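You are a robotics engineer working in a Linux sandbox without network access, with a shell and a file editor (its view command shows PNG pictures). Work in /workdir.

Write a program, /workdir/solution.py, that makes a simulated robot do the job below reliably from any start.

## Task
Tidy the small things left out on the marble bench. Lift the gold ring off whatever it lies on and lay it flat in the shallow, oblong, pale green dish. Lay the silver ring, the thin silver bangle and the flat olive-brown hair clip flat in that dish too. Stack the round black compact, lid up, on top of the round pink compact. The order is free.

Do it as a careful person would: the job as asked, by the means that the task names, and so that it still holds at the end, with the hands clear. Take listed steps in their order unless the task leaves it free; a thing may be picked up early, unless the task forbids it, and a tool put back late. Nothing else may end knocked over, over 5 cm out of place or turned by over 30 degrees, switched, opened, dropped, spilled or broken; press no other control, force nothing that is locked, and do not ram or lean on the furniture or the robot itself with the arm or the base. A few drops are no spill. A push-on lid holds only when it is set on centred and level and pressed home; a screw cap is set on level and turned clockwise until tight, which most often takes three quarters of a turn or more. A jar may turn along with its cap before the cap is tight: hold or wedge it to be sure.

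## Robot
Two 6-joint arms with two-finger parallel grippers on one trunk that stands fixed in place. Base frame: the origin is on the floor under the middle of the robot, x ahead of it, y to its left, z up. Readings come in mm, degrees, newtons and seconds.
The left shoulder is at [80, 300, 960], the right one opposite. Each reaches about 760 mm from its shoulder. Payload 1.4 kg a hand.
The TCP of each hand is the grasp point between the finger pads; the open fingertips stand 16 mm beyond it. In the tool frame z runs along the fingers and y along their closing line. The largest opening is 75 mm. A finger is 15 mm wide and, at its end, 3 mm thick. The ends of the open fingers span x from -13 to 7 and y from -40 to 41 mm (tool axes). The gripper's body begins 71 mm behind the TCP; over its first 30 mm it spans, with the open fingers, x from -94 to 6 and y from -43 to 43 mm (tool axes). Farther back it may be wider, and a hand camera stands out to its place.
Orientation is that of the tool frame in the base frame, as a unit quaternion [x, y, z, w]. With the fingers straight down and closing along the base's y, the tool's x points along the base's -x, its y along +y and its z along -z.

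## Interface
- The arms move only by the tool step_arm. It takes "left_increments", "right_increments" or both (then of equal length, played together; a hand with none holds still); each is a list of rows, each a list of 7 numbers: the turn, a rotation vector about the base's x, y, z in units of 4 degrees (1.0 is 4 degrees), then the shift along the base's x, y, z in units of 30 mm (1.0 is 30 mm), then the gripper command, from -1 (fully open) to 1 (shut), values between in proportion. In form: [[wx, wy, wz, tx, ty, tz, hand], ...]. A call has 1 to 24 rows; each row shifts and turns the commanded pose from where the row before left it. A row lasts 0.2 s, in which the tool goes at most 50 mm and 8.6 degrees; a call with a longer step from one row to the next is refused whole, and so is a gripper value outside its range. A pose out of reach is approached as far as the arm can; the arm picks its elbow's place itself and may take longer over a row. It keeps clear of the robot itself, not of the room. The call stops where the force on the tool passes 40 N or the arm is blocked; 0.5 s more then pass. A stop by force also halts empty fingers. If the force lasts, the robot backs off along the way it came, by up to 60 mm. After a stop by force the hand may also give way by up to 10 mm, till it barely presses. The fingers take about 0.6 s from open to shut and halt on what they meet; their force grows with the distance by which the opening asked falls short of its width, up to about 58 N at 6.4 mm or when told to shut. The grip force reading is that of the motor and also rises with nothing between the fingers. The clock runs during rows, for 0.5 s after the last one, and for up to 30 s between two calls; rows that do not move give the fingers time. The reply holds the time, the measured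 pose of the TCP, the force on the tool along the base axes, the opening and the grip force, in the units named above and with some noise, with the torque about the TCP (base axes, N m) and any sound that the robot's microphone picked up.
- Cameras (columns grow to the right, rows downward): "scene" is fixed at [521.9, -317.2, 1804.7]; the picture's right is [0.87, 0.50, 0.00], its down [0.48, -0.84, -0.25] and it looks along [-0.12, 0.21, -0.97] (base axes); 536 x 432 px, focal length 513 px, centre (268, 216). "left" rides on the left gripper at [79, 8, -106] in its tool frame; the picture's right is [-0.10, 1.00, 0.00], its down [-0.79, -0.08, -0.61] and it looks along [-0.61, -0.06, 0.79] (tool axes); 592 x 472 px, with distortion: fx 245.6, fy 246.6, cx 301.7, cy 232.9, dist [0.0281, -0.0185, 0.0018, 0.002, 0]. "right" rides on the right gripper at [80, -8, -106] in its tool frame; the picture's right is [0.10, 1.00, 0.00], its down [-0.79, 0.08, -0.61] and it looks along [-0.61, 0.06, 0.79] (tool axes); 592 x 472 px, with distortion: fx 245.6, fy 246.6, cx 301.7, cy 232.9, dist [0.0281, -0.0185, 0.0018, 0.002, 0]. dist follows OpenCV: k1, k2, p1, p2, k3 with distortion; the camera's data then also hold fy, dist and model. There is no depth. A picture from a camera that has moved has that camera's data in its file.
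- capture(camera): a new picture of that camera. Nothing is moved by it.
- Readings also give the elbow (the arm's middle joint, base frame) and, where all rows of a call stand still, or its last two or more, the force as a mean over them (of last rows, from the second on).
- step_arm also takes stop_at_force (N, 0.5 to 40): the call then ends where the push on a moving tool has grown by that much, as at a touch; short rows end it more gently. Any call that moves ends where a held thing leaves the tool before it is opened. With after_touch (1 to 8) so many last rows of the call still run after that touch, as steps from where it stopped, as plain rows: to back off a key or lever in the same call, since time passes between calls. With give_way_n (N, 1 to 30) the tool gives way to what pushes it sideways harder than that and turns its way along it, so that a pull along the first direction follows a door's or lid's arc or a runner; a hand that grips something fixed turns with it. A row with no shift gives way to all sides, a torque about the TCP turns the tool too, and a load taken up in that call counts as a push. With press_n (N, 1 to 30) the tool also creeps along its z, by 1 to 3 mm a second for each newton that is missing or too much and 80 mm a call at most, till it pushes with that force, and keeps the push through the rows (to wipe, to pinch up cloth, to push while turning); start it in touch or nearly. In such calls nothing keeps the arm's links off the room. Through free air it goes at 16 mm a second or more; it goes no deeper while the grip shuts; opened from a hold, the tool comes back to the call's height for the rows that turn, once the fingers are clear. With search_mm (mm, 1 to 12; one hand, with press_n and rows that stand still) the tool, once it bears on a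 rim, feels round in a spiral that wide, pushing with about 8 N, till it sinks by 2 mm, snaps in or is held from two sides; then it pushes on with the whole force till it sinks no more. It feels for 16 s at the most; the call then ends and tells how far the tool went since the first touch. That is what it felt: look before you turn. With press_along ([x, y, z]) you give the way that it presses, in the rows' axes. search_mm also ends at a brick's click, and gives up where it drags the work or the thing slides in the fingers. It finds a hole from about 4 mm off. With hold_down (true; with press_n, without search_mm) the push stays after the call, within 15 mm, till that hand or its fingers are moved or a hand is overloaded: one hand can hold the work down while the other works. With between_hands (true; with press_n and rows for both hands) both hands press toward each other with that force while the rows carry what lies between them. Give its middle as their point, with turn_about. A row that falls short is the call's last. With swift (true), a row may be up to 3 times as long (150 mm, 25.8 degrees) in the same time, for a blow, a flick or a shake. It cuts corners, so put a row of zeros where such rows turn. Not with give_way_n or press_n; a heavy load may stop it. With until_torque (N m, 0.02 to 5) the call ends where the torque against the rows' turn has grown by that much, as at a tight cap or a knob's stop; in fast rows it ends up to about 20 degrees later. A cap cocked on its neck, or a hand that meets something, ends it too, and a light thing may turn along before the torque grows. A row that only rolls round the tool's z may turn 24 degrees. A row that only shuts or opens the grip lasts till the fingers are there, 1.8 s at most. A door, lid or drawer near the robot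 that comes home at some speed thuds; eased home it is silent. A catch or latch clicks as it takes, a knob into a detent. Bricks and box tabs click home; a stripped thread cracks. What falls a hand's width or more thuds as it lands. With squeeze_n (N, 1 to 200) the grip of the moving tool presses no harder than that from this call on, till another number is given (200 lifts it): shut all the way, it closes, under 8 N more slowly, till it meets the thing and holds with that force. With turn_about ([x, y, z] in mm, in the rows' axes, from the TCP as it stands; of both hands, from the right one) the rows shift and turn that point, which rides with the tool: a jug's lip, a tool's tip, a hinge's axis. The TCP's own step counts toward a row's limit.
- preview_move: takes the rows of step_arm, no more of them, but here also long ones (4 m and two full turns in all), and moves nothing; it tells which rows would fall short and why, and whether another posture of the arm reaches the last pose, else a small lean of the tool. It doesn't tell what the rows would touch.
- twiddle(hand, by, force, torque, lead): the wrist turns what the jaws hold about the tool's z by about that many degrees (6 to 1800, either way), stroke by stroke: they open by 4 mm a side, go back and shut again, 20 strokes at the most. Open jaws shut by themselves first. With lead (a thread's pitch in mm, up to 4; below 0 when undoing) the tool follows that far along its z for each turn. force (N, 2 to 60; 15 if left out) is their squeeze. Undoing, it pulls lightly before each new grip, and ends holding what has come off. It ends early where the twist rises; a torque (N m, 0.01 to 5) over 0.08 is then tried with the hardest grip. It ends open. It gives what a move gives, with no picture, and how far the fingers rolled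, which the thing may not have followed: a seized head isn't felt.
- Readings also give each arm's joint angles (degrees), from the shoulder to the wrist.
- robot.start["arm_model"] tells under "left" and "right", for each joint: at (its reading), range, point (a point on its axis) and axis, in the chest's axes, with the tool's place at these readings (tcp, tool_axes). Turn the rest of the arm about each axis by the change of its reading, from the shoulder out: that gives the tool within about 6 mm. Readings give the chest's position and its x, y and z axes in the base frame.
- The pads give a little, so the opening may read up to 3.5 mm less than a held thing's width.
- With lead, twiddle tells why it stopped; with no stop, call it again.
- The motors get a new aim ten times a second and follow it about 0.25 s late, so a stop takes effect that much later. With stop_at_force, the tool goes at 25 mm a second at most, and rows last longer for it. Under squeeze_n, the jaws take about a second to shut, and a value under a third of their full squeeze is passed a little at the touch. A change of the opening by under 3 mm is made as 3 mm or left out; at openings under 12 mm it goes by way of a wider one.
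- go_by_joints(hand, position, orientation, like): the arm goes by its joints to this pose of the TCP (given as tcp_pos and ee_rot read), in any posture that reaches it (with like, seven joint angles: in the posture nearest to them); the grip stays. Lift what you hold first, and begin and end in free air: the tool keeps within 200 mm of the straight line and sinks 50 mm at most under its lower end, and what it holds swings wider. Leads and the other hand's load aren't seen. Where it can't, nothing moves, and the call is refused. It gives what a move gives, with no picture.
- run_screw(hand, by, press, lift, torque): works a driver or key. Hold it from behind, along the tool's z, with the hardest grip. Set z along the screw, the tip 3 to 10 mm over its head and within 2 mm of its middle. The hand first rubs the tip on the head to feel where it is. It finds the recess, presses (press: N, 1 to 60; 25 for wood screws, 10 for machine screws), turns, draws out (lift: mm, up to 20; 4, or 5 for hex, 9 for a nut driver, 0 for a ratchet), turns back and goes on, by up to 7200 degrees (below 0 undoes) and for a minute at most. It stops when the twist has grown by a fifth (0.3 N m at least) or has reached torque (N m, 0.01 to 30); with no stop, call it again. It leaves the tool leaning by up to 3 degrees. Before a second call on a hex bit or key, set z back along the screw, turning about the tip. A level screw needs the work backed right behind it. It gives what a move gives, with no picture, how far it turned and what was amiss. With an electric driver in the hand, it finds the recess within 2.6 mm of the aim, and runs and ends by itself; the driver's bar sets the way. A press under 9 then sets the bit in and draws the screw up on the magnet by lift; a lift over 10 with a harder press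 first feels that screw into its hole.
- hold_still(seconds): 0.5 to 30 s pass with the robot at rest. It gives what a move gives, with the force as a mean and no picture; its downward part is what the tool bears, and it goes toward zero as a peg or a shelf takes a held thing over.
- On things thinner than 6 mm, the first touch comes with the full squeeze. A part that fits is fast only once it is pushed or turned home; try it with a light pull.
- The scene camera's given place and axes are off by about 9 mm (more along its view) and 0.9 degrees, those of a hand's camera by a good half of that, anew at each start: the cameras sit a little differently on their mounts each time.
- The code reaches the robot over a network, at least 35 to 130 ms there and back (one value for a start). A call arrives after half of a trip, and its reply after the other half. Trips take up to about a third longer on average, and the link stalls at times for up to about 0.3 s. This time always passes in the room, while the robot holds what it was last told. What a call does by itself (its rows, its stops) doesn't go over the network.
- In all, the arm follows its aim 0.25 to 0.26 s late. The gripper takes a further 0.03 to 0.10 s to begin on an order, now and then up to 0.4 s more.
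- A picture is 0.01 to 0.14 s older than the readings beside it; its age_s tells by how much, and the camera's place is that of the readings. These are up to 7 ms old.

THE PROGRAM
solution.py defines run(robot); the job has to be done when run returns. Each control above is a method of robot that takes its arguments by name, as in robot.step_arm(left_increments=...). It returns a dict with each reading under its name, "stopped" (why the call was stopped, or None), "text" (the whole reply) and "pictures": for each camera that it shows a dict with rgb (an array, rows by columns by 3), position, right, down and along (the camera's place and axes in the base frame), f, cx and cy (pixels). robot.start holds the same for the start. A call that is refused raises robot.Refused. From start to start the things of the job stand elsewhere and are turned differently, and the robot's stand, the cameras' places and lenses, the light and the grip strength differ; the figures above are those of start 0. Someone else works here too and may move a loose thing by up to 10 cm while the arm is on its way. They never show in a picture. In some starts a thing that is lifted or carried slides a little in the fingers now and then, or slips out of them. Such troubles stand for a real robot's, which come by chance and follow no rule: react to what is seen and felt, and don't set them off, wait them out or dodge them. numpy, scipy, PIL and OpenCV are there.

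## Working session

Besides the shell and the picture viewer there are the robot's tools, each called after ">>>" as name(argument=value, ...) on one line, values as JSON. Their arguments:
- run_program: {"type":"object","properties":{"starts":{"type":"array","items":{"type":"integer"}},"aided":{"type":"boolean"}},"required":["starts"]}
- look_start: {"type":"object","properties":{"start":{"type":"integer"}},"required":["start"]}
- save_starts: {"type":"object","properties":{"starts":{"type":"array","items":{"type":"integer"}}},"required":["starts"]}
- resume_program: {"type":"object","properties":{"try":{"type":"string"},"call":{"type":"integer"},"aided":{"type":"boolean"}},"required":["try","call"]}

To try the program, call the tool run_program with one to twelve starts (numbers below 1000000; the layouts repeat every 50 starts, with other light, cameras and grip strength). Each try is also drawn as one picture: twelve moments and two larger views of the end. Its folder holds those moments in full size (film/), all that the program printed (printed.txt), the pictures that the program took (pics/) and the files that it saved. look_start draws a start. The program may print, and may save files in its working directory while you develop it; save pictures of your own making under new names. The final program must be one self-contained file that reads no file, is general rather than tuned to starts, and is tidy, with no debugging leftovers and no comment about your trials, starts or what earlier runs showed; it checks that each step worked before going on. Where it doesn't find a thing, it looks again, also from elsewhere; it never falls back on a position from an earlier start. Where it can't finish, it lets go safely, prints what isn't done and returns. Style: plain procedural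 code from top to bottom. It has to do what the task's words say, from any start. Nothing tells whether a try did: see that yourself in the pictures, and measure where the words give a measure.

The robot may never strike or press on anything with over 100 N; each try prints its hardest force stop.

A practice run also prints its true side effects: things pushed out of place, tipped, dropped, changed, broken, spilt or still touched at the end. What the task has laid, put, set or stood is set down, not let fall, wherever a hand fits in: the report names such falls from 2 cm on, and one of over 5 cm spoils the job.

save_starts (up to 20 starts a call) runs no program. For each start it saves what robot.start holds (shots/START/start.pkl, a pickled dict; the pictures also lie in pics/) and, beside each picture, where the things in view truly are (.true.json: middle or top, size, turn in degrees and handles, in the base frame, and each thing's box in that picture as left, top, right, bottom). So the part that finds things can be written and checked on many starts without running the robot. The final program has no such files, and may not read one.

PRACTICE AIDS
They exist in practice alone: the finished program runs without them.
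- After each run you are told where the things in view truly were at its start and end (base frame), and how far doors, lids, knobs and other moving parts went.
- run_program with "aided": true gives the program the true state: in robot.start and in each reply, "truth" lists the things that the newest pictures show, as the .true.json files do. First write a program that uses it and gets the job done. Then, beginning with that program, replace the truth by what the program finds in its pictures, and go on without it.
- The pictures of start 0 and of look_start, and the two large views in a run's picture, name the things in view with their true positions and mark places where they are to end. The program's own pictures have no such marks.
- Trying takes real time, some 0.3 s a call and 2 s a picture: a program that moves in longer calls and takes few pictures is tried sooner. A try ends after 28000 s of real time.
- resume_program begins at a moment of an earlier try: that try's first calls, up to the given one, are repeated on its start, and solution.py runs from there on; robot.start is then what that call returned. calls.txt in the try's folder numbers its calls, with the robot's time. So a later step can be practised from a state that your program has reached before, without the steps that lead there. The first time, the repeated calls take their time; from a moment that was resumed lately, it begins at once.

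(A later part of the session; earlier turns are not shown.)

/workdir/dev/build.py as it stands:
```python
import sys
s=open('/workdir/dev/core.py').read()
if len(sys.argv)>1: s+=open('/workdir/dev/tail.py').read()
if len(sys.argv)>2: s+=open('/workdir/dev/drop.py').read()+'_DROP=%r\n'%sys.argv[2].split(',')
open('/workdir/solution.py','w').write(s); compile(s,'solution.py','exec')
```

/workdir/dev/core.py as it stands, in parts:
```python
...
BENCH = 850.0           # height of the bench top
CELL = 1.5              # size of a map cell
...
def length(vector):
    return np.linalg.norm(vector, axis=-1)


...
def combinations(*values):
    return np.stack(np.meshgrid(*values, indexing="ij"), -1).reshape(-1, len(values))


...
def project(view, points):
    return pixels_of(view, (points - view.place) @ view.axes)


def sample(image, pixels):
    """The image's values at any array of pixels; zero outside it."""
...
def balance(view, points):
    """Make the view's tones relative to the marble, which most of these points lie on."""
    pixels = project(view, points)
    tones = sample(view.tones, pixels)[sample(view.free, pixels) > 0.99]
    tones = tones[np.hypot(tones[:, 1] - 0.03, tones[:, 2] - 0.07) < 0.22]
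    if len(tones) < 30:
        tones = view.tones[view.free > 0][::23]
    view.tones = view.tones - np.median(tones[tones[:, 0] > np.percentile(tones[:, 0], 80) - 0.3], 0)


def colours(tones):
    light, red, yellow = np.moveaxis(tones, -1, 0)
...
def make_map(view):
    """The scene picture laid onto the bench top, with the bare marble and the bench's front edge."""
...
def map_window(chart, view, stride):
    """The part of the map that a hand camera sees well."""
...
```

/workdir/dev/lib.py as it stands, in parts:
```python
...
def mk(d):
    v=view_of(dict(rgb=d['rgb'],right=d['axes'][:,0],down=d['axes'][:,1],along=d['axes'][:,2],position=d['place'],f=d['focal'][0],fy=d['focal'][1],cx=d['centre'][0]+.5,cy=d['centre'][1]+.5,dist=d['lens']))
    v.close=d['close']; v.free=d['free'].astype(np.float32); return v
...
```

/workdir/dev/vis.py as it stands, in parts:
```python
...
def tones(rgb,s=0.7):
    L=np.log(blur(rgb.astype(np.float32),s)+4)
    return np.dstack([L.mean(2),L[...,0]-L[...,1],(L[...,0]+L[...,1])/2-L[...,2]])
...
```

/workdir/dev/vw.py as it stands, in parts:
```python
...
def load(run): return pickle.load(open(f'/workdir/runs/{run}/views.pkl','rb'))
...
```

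```bash
cd /workdir/dev && cat > rh.py <<'EOF'
# old and new white reference on every traced view
from lib import *
from multiprocessing import Pool
def old(t,view):
    t=t[np.hypot(t[:,1]-0.03,t[:,2]-0.07)<0.22]
    if len(t)<30: t=view.tones[view.free>0][::23]
    return np.median(t[t[:,0]>np.percentile(t[:,0],80)-0.3],0)
def new(t,view):
    if len(t)<30: t=view.tones[view.free>0][::23]
    for _ in range(1):
        light=t[t[:,0]>np.percentile(t[:,0],80)-0.5]
        t=t[length(t[:,1:]-np.median(light[:,1:],0))<0.18]
    return np.median(t[t[:,0]>np.percentile(t[:,0],80)-0.3],0)
def wide(t,view):
    t=t[np.hypot(t[:,1]-0.06,t[:,2]-0.13)<0.28]
    if len(t)<30: t=view.tones[view.free>0][::23]
    return np.median(t[t[:,0]>np.percentile(t[:,0],80)-0.3],0)
def one(run):
    try: D=load(run)
    except Exception: return []
    if not D['views'] or D['views'][0]['close']: return []
    out=[]
    d=D['views'][0]; v=mk({**d,'free':np.ones_like(d['free'])})
    xs, ys = np.arange(220, 950, CELL), np.arange(-620, 620, CELL)
    P = combinations(xs, ys, [BENCH]); P=P[(P[:,0]>480)&(np.abs(P[:,1])<400)][::5]
    px=project(v,P); t=sample(v.tones,px)[sample(v.free,px)>0.99]
    out.append((run,-1,'map',len(t),old(t,v),new(t,v),wide(t,v)))
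    try: ch=make_map(v)
    except Exception: return out
    for i,d in enumerate(D['views']):
        v=mk(d); pts=ch.points[ch.bare>0][::9] if not d['close'] else (lambda P,_,b:P[b>0])(*map_window(ch,v,3))
        px=project(v,pts); t=sample(v.tones,px)[sample(v.free,px)>0.99]
        out.append((run,i,d['tag'],len(t),old(t,v),new(t,v),wide(t,v)))
    return out
if __name__=='__main__':
    runs=[p.split('/')[-2] for p in sorted(glob.glob('/workdir/runs/0[23]*_start*/views.pkl')) if int(p.split('/')[-2][:3])>=23]
    with Pool(4) as p: R=sum(p.map(one,runs),[])
    pickle.dump(R,open('/tmp/rh.pkl','wb')); print(len(runs),len(R))
EOF
nproc; time python3 rh.py && python3 - <<'EOF'
import pickle,numpy as np
R=pickle.load(open('/tmp/rh.pkl','rb'))
for k,name in ((5,'new'),(6,'wide')):
    d=np.array([np.abs(r[k]-r[4]) for r in R]); print(name,np.percentile(d,[50,90,99,99.9,100],axis=0).round(3))
    for j in np.argsort(-d[:,1:].max(1))[:22]: r=R[j]; print('  ',r[0],r[1],r[2],r[3],r[4].round(2),r[k].round(2))
print('few points',sorted(r[3] for r in R)[:20])
EOF
```

```text
2
100 3664
new [[0.    0.    0.   ]
 [0.001 0.    0.   ]
 [0.009 0.001 0.002]
 [0.383 0.259 0.111]
 [0.462 0.268 0.118]]
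   039_start204 3 right 7632 [ 4.57 -0.13  0.18] [4.94 0.14 0.29]
   039_start204 5 right 7374 [ 4.6  -0.13  0.18] [4.96 0.14 0.29]
   039_start204 4 right 6760 [ 4.54 -0.12  0.18] [4.95 0.14 0.29]
   039_start204 6 right 6636 [ 4.6  -0.12  0.18] [4.96 0.14 0.29]
   039_start204 7 right 7711 [ 4.59 -0.12  0.18] [5.05 0.14 0.29]
   039_start204 9 right 6356 [ 4.6  -0.12  0.18] [5.02 0.14 0.29]
   039_start204 8 right 7741 [ 4.59 -0.06  0.22] [5.05 0.14 0.29]
   030_start26 16 right 2727 [4.84 0.11 0.24] [4.8  0.12 0.25]
   030_start26 19 right 2627 [4.88 0.11 0.24] [4.85 0.12 0.25]
   028_start210 11 left 927 [4.89 0.1  0.25] [4.87 0.11 0.26]
   030_start26 65 right 2539 [4.85 0.12 0.24] [4.84 0.12 0.25]
   030_start26 59 right 2683 [4.83 0.12 0.24] [4.82 0.12 0.24]
   028_start210 12 left 811 [4.9  0.1  0.25] [4.88 0.11 0.25]
   032_start26 19 right 2972 [4.89 0.12 0.24] [4.88 0.12 0.24]
   030_start26 32 right 3152 [4.8  0.11 0.24] [4.79 0.11 0.24]
   032_start26 20 right 4291 [4.78 0.12 0.24] [4.77 0.12 0.24]
   030_start26 10 right 3764 [4.86 0.11 0.23] [4.85 0.11 0.23]
   032_start26 18 right 2296 [4.9  0.11 0.23] [4.89 0.12 0.23]
   028_start210 2 left 4162 [4.87 0.1  0.25] [4.86 0.1  0.25]
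   030_start26 50 right 4039 [4.9  0.11 0.23] [4.89 0.11 0.23]
   032_start26 15 right 3958 [4.83 0.11 0.23] [4.82 0.11 0.23]
   030_start26 68 right 4641 [4.8  0.11 0.24] [4.79 0.11 0.24]
wide [[0.    0.    0.   ]
 [0.001 0.    0.   ]
 [0.01  0.001 0.002]
 [0.383 0.259 0.111]
 [0.462 0.268 0.118]]
   039_start204 3 right 7632 [ 4.57 -0.13  0.18] [4.94 0.14 0.29]
   039_start204 5 right 7374 [ 4.6  -0.13  0.18] [4.96 0.14 0.29]
   039_start204 4 right 6760 [ 4.54 -0.12  0.18] [4.95 0.14 0.29]
   039_start204 6 right 6636 [ 4.6  -0.12  0.18] [4.96 0.14 0.29]
   039_start204 7 right 7711 [ 4.59 -0.12  0.18] [5.05 0.14 0.29]
   039_start204 9 right 6356 [ 4.6  -0.12  0.18] [5.02 0.14 0.29]
   039_start204 8 right 7741 [ 4.59 -0.06  0.22] [5.05 0.14 0.29]
   030_start26 16 right 2727 [4.84 0.11 0.24] [4.8  0.12 0.25]
   030_start26 19 right 2627 [4.88 0.11 0.24] [4.84 0.12 0.25]
   028_start210 11 left 927 [4.89 0.1  0.25] [4.87 0.11 0.26]
   030_start26 65 right 2539 [4.85 0.12 0.24] [4.84 0.12 0.25]
   030_start26 59 right 2683 [4.83 0.12 0.24] [4.82 0.12 0.24]
   028_start210 12 left 811 [4.9  0.1  0.25] [4.88 0.11 0.25]
   032_start26 19 right 2972 [4.89 0.12 0.24] [4.88 0.12 0.24]
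   030_start26 32 right 3152 [4.8  0.11 0.24] [4.78 0.11 0.24]
   030_start26 50 right 4039 [4.9  0.11 0.23] [4.88 0.11 0.23]
   032_start26 20 right 4291 [4.78 0.12 0.24] [4.77 0.12 0.24]
   030_start26 10 right 3764 [4.86 0.11 0.23] [4.85 0.11 0.23]
   032_start26 18 right 2296 [4.9  0.11 0.23] [4.89 0.12 0.23]
   028_start210 2 left 4162 [4.87 0.1  0.25] [4.86 0.1  0.25]
   032_start26 15 right 3958 [4.83 0.11 0.23] [4.82 0.11 0.23]
   030_start26 68 right 4641 [4.8  0.11 0.24] [4.79 0.11 0.24]
few points [811, 927, 1168, 1208, 1232, 1264, 1279, 1342, 1342, 1344, 1350, 1396, 1406, 1416, 1433, 1440, 1441, 1442, 1450, 1455]
real	0m33.921s
user	0m59.716s
sys	0m3.941s
```

```bash
cd /workdir/dev && python3 - <<'EOF'
s=open('core.py').read()
old='''    tones = tones[np.hypot(tones[:, 1] - 0.03, tones[:, 2] - 0.07) < 0.22]
    if len(tones) < 30:
        tones = view.tones[view.free > 0][::23]
    view.tones ='''
new='''    if len(tones) < 30:
        tones = view.tones[view.free > 0][::23]
    white = np.median(tones[tones[:, 0] >= np.percentile(tones[:, 0], 70)], 0)
    tint = length((tones - white)[:, 1:])
    tones = tones[tint < tint.min() + 0.18]
    view.tones ='''
assert old in s
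s=s.replace(old,new)
s=s.replace('''    """Make the view's tones relative to the marble, which most of these points lie on."""''','''    """Make the view's tones relative to the marble, on which the lightest of these points lie."""''')
open('core.py','w').write(s)
r=open('rh.py').read()
a=r.index('def new'); b=r.index('def wide')
r=r[:a]+'''def new(tones,view):
    if len(tones) < 30:
        tones = view.tones[view.free > 0][::23]
    white = np.median(tones[tones[:, 0] >= np.percentile(tones[:, 0], 70)], 0)
    tint = length((tones - white)[:, 1:])
    t = tones[tint < tint.min() + 0.18]
    return np.median(t[t[:,0]>np.percentile(t[:,0],80)-0.3],0)
'''+r[b:]
open('rh.py','w').write(r)
EOF
python3 rh.py && python3 - <<'EOF'
import pickle,numpy as np
R=pickle.load(open('/tmp/rh.pkl','rb'))
for k,name in ((5,'new'),):
    d=np.array([np.abs(r[k]-r[4]) for r in R]); print(name,np.percentile(d,[50,90,99,99.9,100],axis=0).round(3))
    for j in np.argsort(-d.max(1))[:16]: r=R[j]; print('  ',r[0],r[1],r[2],r[3],r[4].round(2),r[k].round(2))
EOF
cp core.py ../bak/core18.py; cat vw.py | head -40
```

```text
100 3664
new [[0.    0.    0.   ]
 [0.001 0.    0.   ]
 [0.009 0.001 0.002]
 [0.383 0.259 0.111]
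 [0.462 0.268 0.118]]
   039_start204 8 right 7747 [ 4.59 -0.06  0.22] [5.05 0.14 0.29]
   039_start204 7 right 7716 [ 4.59 -0.12  0.18] [5.05 0.14 0.29]
   039_start204 9 right 6357 [ 4.6  -0.12  0.18] [5.02 0.14 0.29]
   039_start204 4 right 6762 [ 4.54 -0.12  0.18] [4.95 0.14 0.29]
   039_start204 3 right 7636 [ 4.57 -0.13  0.18] [4.94 0.14 0.29]
   039_start204 5 right 7379 [ 4.59 -0.13  0.18] [4.96 0.14 0.29]
   039_start204 6 right 6641 [ 4.6  -0.12  0.18] [4.96 0.14 0.29]
   030_start26 16 right 2725 [4.84 0.11 0.24] [4.8  0.12 0.25]
   030_start26 19 right 2625 [4.88 0.11 0.24] [4.85 0.12 0.25]
   028_start210 11 left 927 [4.89 0.1  0.25] [4.87 0.11 0.26]
   030_start26 65 right 2537 [4.85 0.12 0.24] [4.84 0.12 0.25]
   028_start210 25 left 3437 [4.88 0.1  0.24] [4.86 0.1  0.25]
   030_start26 15 right 5223 [4.85 0.11 0.23] [4.84 0.11 0.23]
   030_start26 59 right 2680 [4.83 0.12 0.24] [4.82 0.12 0.24]
   028_start210 2 left 4162 [4.87 0.1  0.25] [4.86 0.1  0.25]
   028_start210 12 left 811 [4.9  0.1  0.25] [4.88 0.11 0.25]
# view dev pictures: python3 dev/vw.py RUN out.png v1 v2 ... [-r raw] [-s scale]
import sys,pickle; sys.path.insert(0,'/workdir/dev')
from core import *; from mont import mont
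def load(run): return pickle.load(open(f'/workdir/runs/{run}/views.pkl','rb'))
def draw(d,raw=False,s=1,crop=None):
    v=SimpleNamespace(**d); im=cv2.resize(d['rgb'][:,:,::-1].copy(),None,fx=s,fy=s,interpolation=cv2.INTER_CUBIC)
    if not raw:
        cs,_=cv2.findContours(cv2.resize(d['free'],None,fx=s,fy=s),cv2.RETR_LIST,cv2.CHAIN_APPROX_NONE); cv2.drawContours(im,cs,-1,(255,128,0),1)
        def o(n,p,c):
            for q in project(v,silhouette(v,n,p[None])[0][0]):
                if np.abs(q).max()<900: cv2.circle(im,tuple(((q+.5)*s).astype(int).tolist()),1,c,-1)
        for n,p in d['at'].items(): o(n,p,(0,255,255))
        for n,near,r in d['finds']:
            if r is not None: o(n,r,(0,0,255))
    if crop: im=im[int(crop[1]*s):int(crop[3]*s),int(crop[0]*s):int(crop[2]*s)].copy()
    return im
if __name__=='__main__':
    a=sys.argv[1:]; raw='-r' in a; a=[x for x in a if x!='-r']; s=1; crop=None; cols=3
    if '-s' in a: i=a.index('-s'); s=float(a[i+1]); del a[i:i+2]
    if '-n' in a: i=a.index('-n'); cols=int(a[i+1]); del a[i:i+2]
    if '-c' in a: i=a.index('-c'); crop=eval(a[i+1]); del a[i:i+2]
    D=load(a[0]); ims=[]
    for k in a[2:]:
        if ':' in k: r,k=k.split(':'); D=load(r)
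        im=draw(D['views'][int(k)],raw,s,crop); cv2.putText(im,k,(4,16),0,.6,(0,255,0),2); ims.append(im)
    cv2.imwrite(a[1],mont(ims,min(cols,len(ims))))
```

```bash
cd /workdir && python3 dev/build.py dev && wc -l solution.py && cat dev/chk.py | head -50
```

```text
1767 solution.py
# end-state margins and anomalies of aided dev runs: chk.py RUNNO
from lib import *; import re,os
for p in sorted(glob.glob(f'/workdir/runs/{sys.argv[1]}_start*'),key=lambda p:int(p.split('start')[1])):
    run=os.path.basename(p); D=load(run); last={}; comp=[]
    for n,k,r,T in D['calls']:
        for t in T or []:
            if 'centre' in t and t['name']!='powder compact': last[t['name']]=t
        c=[t for t in T or [] if t['name']=='powder compact']
        if len(c)==2: comp=c
    tr=open(p+'/trace.txt').read(); s=run[4:]
    if last:
        P=lambda t:np.array([*t['centre'],np.radians(t['yaw']),0,0,0]); K=dict(bangle='bangle',clip='hair clip',silver='silver ring',gold='gold ring')
        w=SimpleNamespace(at={'dish':P(last['jewellery dish']),**{a:P(last[b]) for a,b in K.items()}})
        s+=' '+' '.join('%s %.0f/%.0f%s'%(a[0],room_in_dish(w,a,w.at[a][None])[0],room_from(w,w.at,a,w.at[a][None])[0],'' if last[b]['tilt']%178<3 and last[b]['centre'][2]<859.5 else ' TILT%d z%d'%(last[b]['tilt'],last[b]['centre'][2])) for a,b in K.items())
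        s+=' stack %.1f dz %.0f'%(length((P(comp[0])-P(comp[1]))[:2]),abs(P(comp[0])[2]-P(comp[1])[2]))
    fits=[float(x) for x in re.findall(r' fit (\S+)',tr)]; F=max(length(np.array(r[h+'_force'])) for n,k,r,T in D['calls'] if n=='step_arm' for h in('left','right'))
    s+=' | fit %.2f F %.0f'%(min(fits),F)
    ev=[re.sub(r'\s+',' ',l[6:])[:34] for l in tr.split('\n') if re.search(r'!!|SEEK|False$|PICK \w+ False|failed|NONE|Error|RELAY',l)]
    print(s,*[e.replace('stopped in row','stop') for e in ev if 'SEEK' not in e or 'None' in e],sep=' ; ')
```

>>> run_program(starts=[204,210,26,254,221,233], aided=true)

```text
start 204: the program ran to its end; ended at 288 s after 176 calls; force stops 0; side effects: none; picture: runs/040_start204/film.png
truly, at the start (base frame, mm): gold ring middle [550.0, 30.0, 871.0], turned -90.0 degrees; jewellery dish top [665.0, -30.0, 854.0], turned -90.0 degrees; silver ring middle [581.0, -123.0, 853.0], turned 44.0 degrees; bangle middle [531.0, -220.0, 854.0], turned 86.0 degrees; hair clip middle [519.0, 107.0, 854.0], turned 151.0 degrees; powder compact middle [657.0, 204.0, 855.0], turned 128.0 degrees; powder compact middle [550.0, 30.0, 855.0], turned -90.0 degrees; hair clip jaw middle [517.0, 108.0, 857.0], turned to -0.0 degrees (shut 0.0, open 28.0); compact lid middle [550.0, 30.0, 865.0], turned to -0.0 degrees (shut 0.0, open 115.0); jewellery dish middle [665.0, -30.0, 858.0], turned -90.0 degrees; compact lid middle [657.0, 204.0, 865.0], turned to -0.0 degrees (shut 0.0, open 115.0)
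truly, at the end (base frame, mm): gold ring middle [640.0, -8.0, 857.0], turned -115.0 degrees; jewellery dish top [665.0, -30.0, 854.0], turned -90.0 degrees; silver ring middle [663.0, -50.0, 857.0], turned 48.0 degrees; bangle middle [665.0, -53.0, 858.0], turned 95.0 degrees; hair clip middle [658.0, 15.0, 858.0], turned 168.0 degrees; powder compact middle [551.0, 29.0, 873.0], turned 108.0 degrees; powder compact middle [550.0, 30.0, 855.0], turned -90.0 degrees
truly, parts that move: hair clip jaw turns from 0 (shut) to 28 (open) degrees: -0 at the start, -0 to -0 on the way, -0 at the end; compact lid turns from 0 (shut) to 115 (open) degrees: -0 at the start, -0 to -0 on the way, -0 at the end; compact lid turns from 0 (shut) to 115 (open) degrees: -0 at the start, -0 to -0 on the way, -0 at the end; compact lid turns from 0 (shut) to 115 (open) degrees: -0 at the start, -0 to -0 on the way, -0 at the end; Sunday lid turns from 0 (shut) to 120 (open) degrees: -0 at the start, -0 to -0 on the way, -0 at the end; hand wash bottle pump slides from 0 (shut) to 12 (open) mm: -0 at the start, -0 to -0 on the way, -0 at the end; body care cupboard door turns from 0 (shut) to 95 (open) degrees: 0 at the start, 0 to 0 on the way, 0 at the end; compact lid turns from 0 (shut) to 115 (open) degrees: 0 at the start, 0 to 0 on the way, 0 at the end
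All five things are in their places.

start 210: the program ran to its end; ended at 272 s after 168 calls; force stops 0; side effects: none; picture: runs/040_start210/film.png
truly, at the start (base frame, mm): gold ring middle [400.0, -20.0, 871.0], turned -90.0 degrees; jewellery dish top [515.0, -80.0, 854.0], turned -90.0 degrees; silver ring middle [366.0, -184.0, 853.0], turned 174.0 degrees; bangle middle [617.0, -220.0, 854.0], turned 92.0 degrees; hair clip middle [451.0, 198.0, 854.0], turned 25.0 degrees; powder compact middle [435.0, 110.0, 855.0], turned -81.0 degrees; powder compact middle [400.0, -20.0, 855.0], turned -90.0 degrees; compact lid middle [400.0, -20.0, 865.0], turned to -0.0 degrees (shut 0.0, open 115.0); compact lid middle [435.0, 110.0, 865.0], turned to -0.0 degrees (shut 0.0, open 115.0); hair clip jaw middle [453.0, 199.0, 857.0], turned to -0.0 degrees (shut 0.0, open 28.0); jewellery dish middle [515.0, -80.0, 858.0], turned -90.0 degrees; mixing cup middle [650.0, 120.0, 885.0], turned -90.0 degrees; travel bottle cap middle [660.0, 230.0, 968.0], turned -80.0 degrees; sponge middle [670.0, -310.0, 866.0]; travel bottle middle [660.0, 230.0, 911.0], turned -80.0 degrees
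truly, at the end (base frame, mm): gold ring middle [534.0, -62.0, 857.0], turned -73.0 degrees; jewellery dish top [515.0, -80.0, 854.0], turned -90.0 degrees; silver ring middle [512.0, -113.0, 857.0], turned 175.0 degrees; bangle middle [511.0, -109.0, 858.0], turned 155.0 degrees; hair clip middle [506.0, -34.0, 858.0], turned -5.0 degrees; powder compact middle [398.0, -20.0, 873.0], turned -97.0 degrees; powder compact middle [401.0, -19.0, 855.0], turned -90.0 degrees
truly, parts that move: compact lid turns from 0 (shut) to 115 (open) degrees: -0 at the start, -0 to -0 on the way, -0 at the end; compact lid turns from 0 (shut) to 115 (open) degrees: -0 at the start, -0 to -0 on the way, -0 at the end; hair clip jaw turns from 0 (shut) to 28 (open) degrees: -0 at the start, -0 to -0 on the way, -0 at the end; Sunday lid turns from 0 (shut) to 120 (open) degrees: -0 at the start, -0 to -0 on the way, -0 at the end; Saturday lid turns from 0 (shut) to 120 (open) degrees: -0 at the start, -0 to -0 on the way, -0 at the end; hand wash bottle pump slides from 0 (shut) to 12 (open) mm: -0 at the start, -0 to -0 on the way, -0 at the end; electric toothbrush button slides from 0 (shut) to 2 (open) mm: -0 at the start, -0 to -0 on the way, -0 at the end; Friday lid turns from 0 (shut) to 120 (open) degrees: -0 at the start, -0 to -0 on the way, -0 at the end
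All five things are in their places.

start 26: the program ran to its end; ended at 304 s after 177 calls; force stops 0; side effects: none; picture: runs/040_start26/film.png
truly, at the start (base frame, mm): gold ring middle [450.0, -20.0, 871.0], turned -90.0 degrees; jewellery dish top [565.0, -80.0, 854.0], turned -90.0 degrees; silver ring middle [547.0, -193.0, 853.0], turned -28.0 degrees; bangle middle [536.0, -315.0, 854.0], turned -19.0 degrees; hair clip middle [411.0, 118.0, 854.0], turned 151.0 degrees; powder compact middle [513.0, 131.0, 855.0], turned 30.0 degrees; powder compact middle [450.0, -20.0, 855.0], turned -90.0 degrees; hair clip jaw middle [409.0, 119.0, 857.0], turned to -0.0 degrees (shut 0.0, open 28.0); compact lid middle [450.0, -20.0, 865.0], turned to -0.0 degrees (shut 0.0, open 115.0); compact lid middle [513.0, 131.0, 865.0], turned to -0.0 degrees (shut 0.0, open 115.0); jewellery dish middle [565.0, -80.0, 858.0], turned -90.0 degrees
truly, at the end (base frame, mm): gold ring middle [582.0, -60.0, 857.0], turned -50.0 degrees; jewellery dish top [565.0, -80.0, 854.0], turned -90.0 degrees; silver ring middle [563.0, -106.0, 857.0], turned -18.0 degrees; bangle middle [565.0, -106.0, 858.0], turned 33.0 degrees; hair clip middle [560.0, -34.0, 858.0], turned 177.0 degrees; powder compact middle [452.0, -21.0, 873.0], turned 13.0 degrees; powder compact middle [451.0, -20.0, 855.0], turned -90.0 degrees
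truly, parts that move: hair clip jaw turns from 0 (shut) to 28 (open) degrees: -0 at the start, -0 to -0 on the way, -0 at the end; compact lid turns from 0 (shut) to 115 (open) degrees: -0 at the start, -0 to -0 on the way, -0 at the end; compact lid turns from 0 (shut) to 115 (open) degrees: -0 at the start, -0 to -0 on the way, -0 at the end; Sunday lid turns from 0 (shut) to 120 (open) degrees: -0 at the start, -0 to -0 on the way, -0 at the end; hand wash bottle pump slides from 0 (shut) to 12 (open) mm: -0 at the start, -0 to -0 on the way, -0 at the end; compact lid turns from 0 (shut) to 115 (open) degrees: -0 at the start, -0 to -0 on the way, -0 at the end; electric toothbrush button slides from 0 (shut) to 2 (open) mm: -0 at the start, -0 to -0 on the way, -0 at the end; Saturday lid turns from 0 (shut) to 120 (open) degrees: -0 at the start, -0 to -0 on the way, -0 at the end
All five things are in their places.

start 254: the program ran to its end; ended at 290 s after 181 calls; force stops 0; side effects: none; picture: runs/040_start254/film.png
truly, at the start (base frame, mm): gold ring middle [550.0, 30.0, 871.0], turned -90.0 degrees; jewellery dish top [665.0, -30.0, 854.0], turned -90.0 degrees; silver ring middle [581.0, -123.0, 853.0], turned 44.0 degrees; bangle middle [531.0, -220.0, 854.0], turned 86.0 degrees; hair clip middle [519.0, 107.0, 854.0], turned 151.0 degrees; powder compact middle [657.0, 204.0, 855.0], turned 128.0 degrees; powder compact middle [550.0, 30.0, 855.0], turned -90.0 degrees; hair clip jaw middle [517.0, 108.0, 857.0], turned to -0.0 degrees (shut 0.0, open 28.0); compact lid middle [550.0, 30.0, 865.0], turned to -0.0 degrees (shut 0.0, open 115.0); compact lid middle [657.0, 204.0, 865.0], turned to -0.0 degrees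 (shut 0.0, open 115.0); jewellery dish middle [665.0, -30.0, 858.0], turned -90.0 degrees
truly, at the end (base frame, mm): gold ring middle [643.0, -8.0, 857.0], turned -106.0 degrees; jewellery dish top [665.0, -30.0, 854.0], turned -90.0 degrees; silver ring middle [662.0, -51.0, 857.0], turned 48.0 degrees; bangle middle [663.0, -55.0, 858.0], turned 97.0 degrees; hair clip middle [658.0, 13.0, 858.0], turned 158.0 degrees; powder compact middle [548.0, 30.0, 873.0], turned 108.0 degrees; powder compact middle [550.0, 30.0, 855.0], turned -90.0 degrees
truly, parts that move: hair clip jaw turns from 0 (shut) to 28 (open) degrees: -0 at the start, -0 to -0 on the way, -0 at the end; compact lid turns from 0 (shut) to 115 (open) degrees: -0 at the start, -0 to -0 on the way, -0 at the end; compact lid turns from 0 (shut) to 115 (open) degrees: -0 at the start, -0 to -0 on the way, -0 at the end; compact lid turns from 0 (shut) to 115 (open) degrees: -0 at the start, -0 to -0 on the way, -0 at the end; Sunday lid turns from 0 (shut) to 120 (open) degrees: -0 at the start, -0 to -0 on the way, -0 at the end; hand wash bottle pump slides from 0 (shut) to 12 (open) mm: -0 at the start, -0 to -0 on the way, -0 at the end; body care cupboard door turns from 0 (shut) to 95 (open) degrees: 0 at the start, 0 to 0 on the way, 0 at the end; compact lid turns from 0 (shut) to 115 (open) degrees: 0 at the start, 0 to 0 on the way, 0 at the end
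All five things are in their places.

start 221: the program ran to its end; ended at 271 s after 168 calls; force stops 0; side effects: none; picture: runs/040_start221/film.png
truly, at the start (base frame, mm): gold ring middle [450.0, 80.0, 871.0], turned -90.0 degrees; jewellery dish top [565.0, 20.0, 854.0], turned -90.0 degrees; silver ring middle [552.0, -92.0, 853.0], turned -173.0 degrees; bangle middle [452.0, -253.0, 854.0], turned 167.0 degrees; hair clip middle [401.0, 274.0, 854.0], turned 98.0 degrees; powder compact middle [521.0, 263.0, 855.0], turned 163.0 degrees; powder compact middle [450.0, 80.0, 855.0], turned -90.0 degrees; hair clip jaw middle [401.0, 277.0, 857.0], turned to -0.0 degrees (shut 0.0, open 28.0); compact lid middle [450.0, 80.0, 865.0], turned to -0.0 degrees (shut 0.0, open 115.0); compact lid middle [521.0, 263.0, 865.0], turned to -0.0 degrees (shut 0.0, open 115.0); jewellery dish middle [565.0, 20.0, 858.0], turned -90.0 degrees; mixing cup middle [700.0, 220.0, 885.0], turned -90.0 degrees
truly, at the end (base frame, mm): gold ring middle [540.0, 39.0, 857.0], turned -72.0 degrees; jewellery dish top [565.0, 20.0, 854.0], turned -90.0 degrees; silver ring middle [564.0, -5.0, 857.0], turned -165.0 degrees; bangle middle [567.0, -7.0, 858.0], turned -150.0 degrees; hair clip middle [565.0, 66.0, 858.0], turned 172.0 degrees; powder compact middle [450.0, 77.0, 873.0], turned 138.0 degrees; powder compact middle [451.0, 78.0, 855.0], turned -90.0 degrees
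truly, parts that move: hair clip jaw turns from 0 (shut) to 28 (open) degrees: -0 at the start, -0 to -0 on the way, -0 at the end; compact lid turns from 0 (shut) to 115 (open) degrees: -0 at the start, -0 to -0 on the way, -0 at the end; compact lid turns from 0 (shut) to 115 (open) degrees: -0 at the start, -0 to -0 on the way, -0 at the end; Sunday lid turns from 0 (shut) to 120 (open) degrees: -0 at the start, -0 to -0 on the way, -0 at the end; compact lid turns from 0 (shut) to 115 (open) degrees: -0 at the start, -0 to -0 on the way, -0 at the end; hand wash bottle pump slides from 0 (shut) to 12 (open) mm: -0 at the start, -0 to -0 on the way, -0 at the end; dental drawer slides from 0 (shut) to 336 (open) mm: 0 at the start, 0 to 0 on the way, 0 at the end; Saturday lid turns from 0 (shut) to 120 (open) degrees: -0 at the start, -0 to -0 on the way, -0 at the end
All five things are in their places.

start 233: the program ran to its end; ended at 301 s after 178 calls; force stops 0; side effects: none; picture: runs/040_start233/film.png
truly, at the start (base frame, mm): gold ring middle [450.0, 80.0, 871.0], turned -90.0 degrees; jewellery dish top [565.0, 20.0, 854.0], turned -90.0 degrees; silver ring middle [442.0, -171.0, 853.0], turned -138.0 degrees; bangle middle [578.0, -192.0, 854.0], turned 77.0 degrees; hair clip middle [424.0, 318.0, 854.0], turned 84.0 degrees; powder compact middle [539.0, 330.0, 855.0], turned -26.0 degrees; powder compact middle [450.0, 80.0, 855.0], turned -90.0 degrees; hair clip jaw middle [424.0, 321.0, 857.0], turned to -0.0 degrees (shut 0.0, open 28.0); compact lid middle [450.0, 80.0, 865.0], turned to -0.0 degrees (shut 0.0, open 115.0); compact lid middle [539.0, 330.0, 865.0], turned to -0.0 degrees (shut 0.0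, open 115.0); sponge middle [720.0, -210.0, 866.0]; jewellery dish middle [565.0, 20.0, 858.0], turned -90.0 degrees; dental drawer middle [567.0, -565.0, 697.0], slid to 0.0 (shut 0.0, open 336.0); face cloth middle [757.0, -392.0, 853.0], its own corners [[658.0, -288.0, 853.0], [652.0, -486.0, 853.0], [851.0, -492.0, 853.0], [857.0, -295.0, 853.0]], 100% lying open; travel bottle cap middle [710.0, 330.0, 968.0], turned -80.0 degrees; mixing cup middle [700.0, 220.0, 885.0], turned -90.0 degrees
truly, at the end (base frame, mm): gold ring middle [538.0, 35.0, 857.0], turned -94.0 degrees; jewellery dish top [565.0, 20.0, 854.0], turned -90.0 degrees; silver ring middle [569.0, -6.0, 857.0], turned -128.0 degrees; bangle middle [569.0, -8.0, 858.0], turned 114.0 degrees; hair clip middle [559.0, 65.0, 858.0], turned -5.0 degrees; powder compact middle [449.0, 80.0, 873.0], turned -60.0 degrees; powder compact middle [451.0, 81.0, 855.0], turned -90.0 degrees; weekly pill organiser middle [500.0, 750.0, 862.0], turned -90.0 degrees
truly, parts that move: hair clip jaw turns from 0 (shut) to 28 (open) degrees: -0 at the start, -0 to -0 on the way, -0 at the end; compact lid turns from 0 (shut) to 115 (open) degrees: -0 at the start, -0 to -0 on the way, -0 at the end; compact lid turns from 0 (shut) to 115 (open) degrees: -0 at the start, -0 to -0 on the way, -0 at the end; dental drawer slides from 0 (shut) to 336 (open) mm: 0 at the start, 0 to 0 on the way, 0 at the end; Sunday lid turns from 0 (shut) to 120 (open) degrees: -0 at the start, -0 to -0 on the way, -0 at the end; compact lid turns from 0 (shut) to 115 (open) degrees: -0 at the start, -0 to -0 on the way, -0 at the end; hand wash bottle pump slides from 0 (shut) to 12 (open) mm: -0 at the start, -0 to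 -0 on the way, -0 at the end; Saturday lid turns from 0 (shut) to 120 (open) degrees: -0 at the start, -0 to -0 on the way, -0 at the end
All five things are in their places.
```

```bash
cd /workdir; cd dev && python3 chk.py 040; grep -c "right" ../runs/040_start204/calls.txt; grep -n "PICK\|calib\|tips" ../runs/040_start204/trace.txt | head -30
```

```text
start26 b 6/5 c 5/8 s 26/17 g 12/5 stack 1.4 dz 18 | fit 0.79 F 13
start204 b 7/7 c 3/9 s 27/16 g 4/7 stack 1.4 dz 18 | fit 0.80 F 15
start210 b 3/8 c 1/9 s 21/15 g 10/8 stack 3.2 dz 18 | fit 0.59 F 12
start221 b 5/9 c 9/13 s 28/16 g 4/9 stack 1.4 dz 18 | fit 0.53 F 13
start233 b 3/9 c 4/15 s 25/17 g 2/9 stack 2.2 dz 18 | fit 0.82 F 14
start254 b 5/7 c 4/8 s 26/15 g 7/7 stack 2.0 dz 18 | fit 0.82 F 15
0
10: 16.8 c6 look 1 l fit 0.93 n 1 tips [520.8 285.8 979.0] roll -0.4 scale 0.003 cpu 2.99
12: 23.3 c9 look 2 l fit 0.92 n 2 tips [495.4 116.2 977.7] roll 0.3 scale 0.004 cpu 0.15
13: 23.3 c9 tips left [7.0 0.6 13.6]
22: 36.3 c13 look 3 r fit 0.94 n 1 tips [520.5 -261.1 965.7] roll -0.4 scale -0.002 cpu 2.82
24: 42.4 c16 look 4 r fit 0.95 n 2 tips [501.3 -113.9 980.8] roll -0.1 scale -0.001 cpu 0.17
25: 42.4 c16 tips right [11.6 -3.6 3.3]
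34: 48.1 c19 look 5 r fit 0.92 n 3 tips [501.8 -205.9 921.4] roll -0.8 scale -0.006 cpu 0.13
37: 51.3 c22 look 6 r fit 0.86 n 4 tips [512.1 -208.9 873.3] roll 0.3 scale -0.013 cpu 0.08
47: 63.4 c30 PICK bangle True 62.10 z 30.70
53: 71.1 c35 look 7 r fit 0.90 n 5 tips [645.0 -41.6 888.8] roll -0.2 scale -0.010 cpu 0.13
67: 86.8 c47 look 8 r fit 0.91 n 6 tips [626.7 -48.4 923.6] roll -0.2 scale -0.011 cpu 0.18
73:100.9 c53 look 9 l fit 0.92 n 3 tips [488.2 122.5 917.9] roll 0.1 scale 0.001 cpu 0.12
76:104.4 c56 look 10 l fit 0.84 n 4 tips [490.0 121.6 874.2] roll 0.2 scale -0.001 cpu 0.08
86:116.7 c64 PICK clip True 12.20 z 34.72
91:122.9 c68 look 11 l fit 0.92 n 5 tips [624.6 28.2 887.4] roll -0.2 scale -0.003 cpu 0.10
105:137.8 c79 look 12 l fit 0.92 n 6 tips [608.0 33.6 921.1] roll -0.2 scale -0.006 cpu 0.12
111:152.6 c85 look 13 r fit 0.92 n 7 tips [549.1 -119.3 921.5] roll -0.2 scale -0.012 cpu 0.12
114:155.9 c88 look 14 r fit 0.80 n 8 tips [559.3 -111.0 869.6] roll 0.1 scale -0.014 cpu 0.09
124:167.9 c96 PICK silver True 21.90 z 28.91
129:172.7 c100 look 15 r fit 0.91 n 9 tips [644.5 -42.8 890.2] roll -0.0 scale -0.012 cpu 0.09
143:187.6 c111 look 16 r fit 0.91 n 10 tips [626.8 -48.0 919.9] roll 0.2 scale -0.014 cpu 0.13
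148:191.6 c114 look 17 r fit 0.91 n 11 tips [519.8 27.4 938.4] roll 0.0 scale -0.013 cpu 0.14
151:195.0 c117 look 18 r fit 0.89 n 12 tips [533.8 38.8 894.4] roll -0.2 scale -0.014 cpu 0.09
161:207.3 c125 PICK gold True 21.30 z 29.69
166:212.2 c129 look 19 r fit 0.90 n 13 tips [619.0 3.1 891.1] roll -0.2 scale -0.010 cpu 0.11
179:227.6 c139 look 20 r fit 0.92 n 14 tips [600.1 -11.1 921.5] roll 0.2 scale -0.011 cpu 0.12
185:241.8 c145 look 21 l fit 0.90 n 7 tips [628.0 213.6 922.3] roll -0.0 scale -0.001 cpu 0.15
188:245.0 c148 look 22 l fit 0.86 n 8 tips [624.5 213.3 877.0] roll -0.1 scale -0.004 cpu 0.09
197:256.2 c155 PICK black True 68.90 z 37.40
202:262.9 c159 look 23 l fit 0.85 n 9 tips [533.7 42.6 888.7] roll 0.1 scale -0.005 cpu 0.10
```

View /workdir/runs/040_start204/film.png

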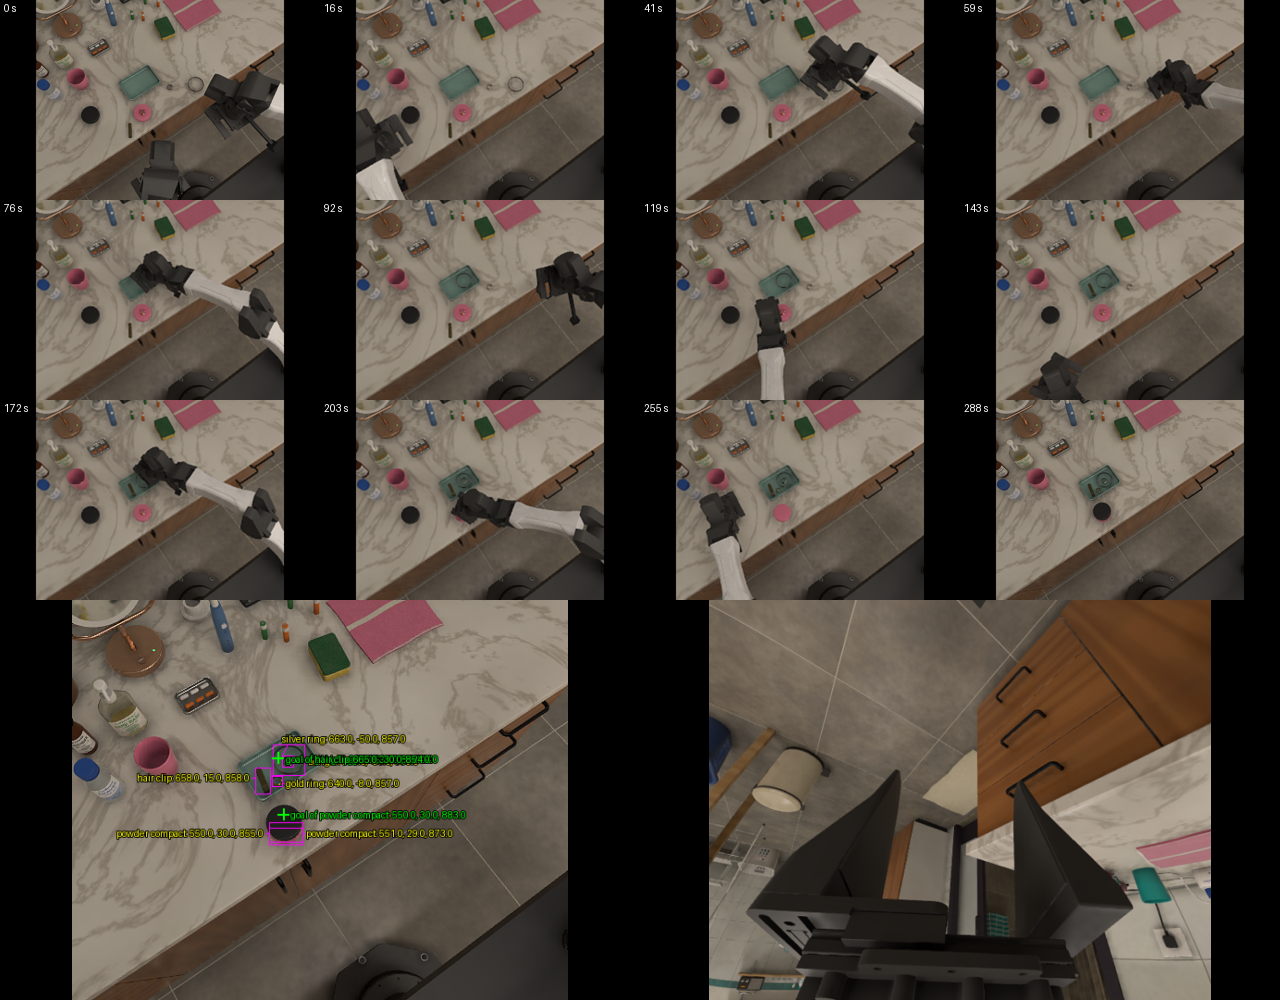

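```bash
cd /workdir && python3 dev/build.py && cmp solution.py dev/core.py; awk 'length>120' solution.py | wc -l; python3 -m pyflakes solution.py 2>&1 | head; grep -n "open(\|pickle\|truth\|imwrite" solution.py; md5sum solution.py; ls runs | sed 's/.*start//' | sort -n | uniq | tail -25 | tr '\n' ' '; ls shots | sort -n | tail -5 | tr '\n' ' '
```

```text
0
python3.13: No module named pyflakes
2bf09e1ba2de624f9ba40c34abd2d626  solution.py
165 166 167 168 169 193 200 204 210 214 221 233 243 254 1020 2021 3022 4023 5024 6025 7027 8028 9029 10030 11004 65 66 67 68 69 
```

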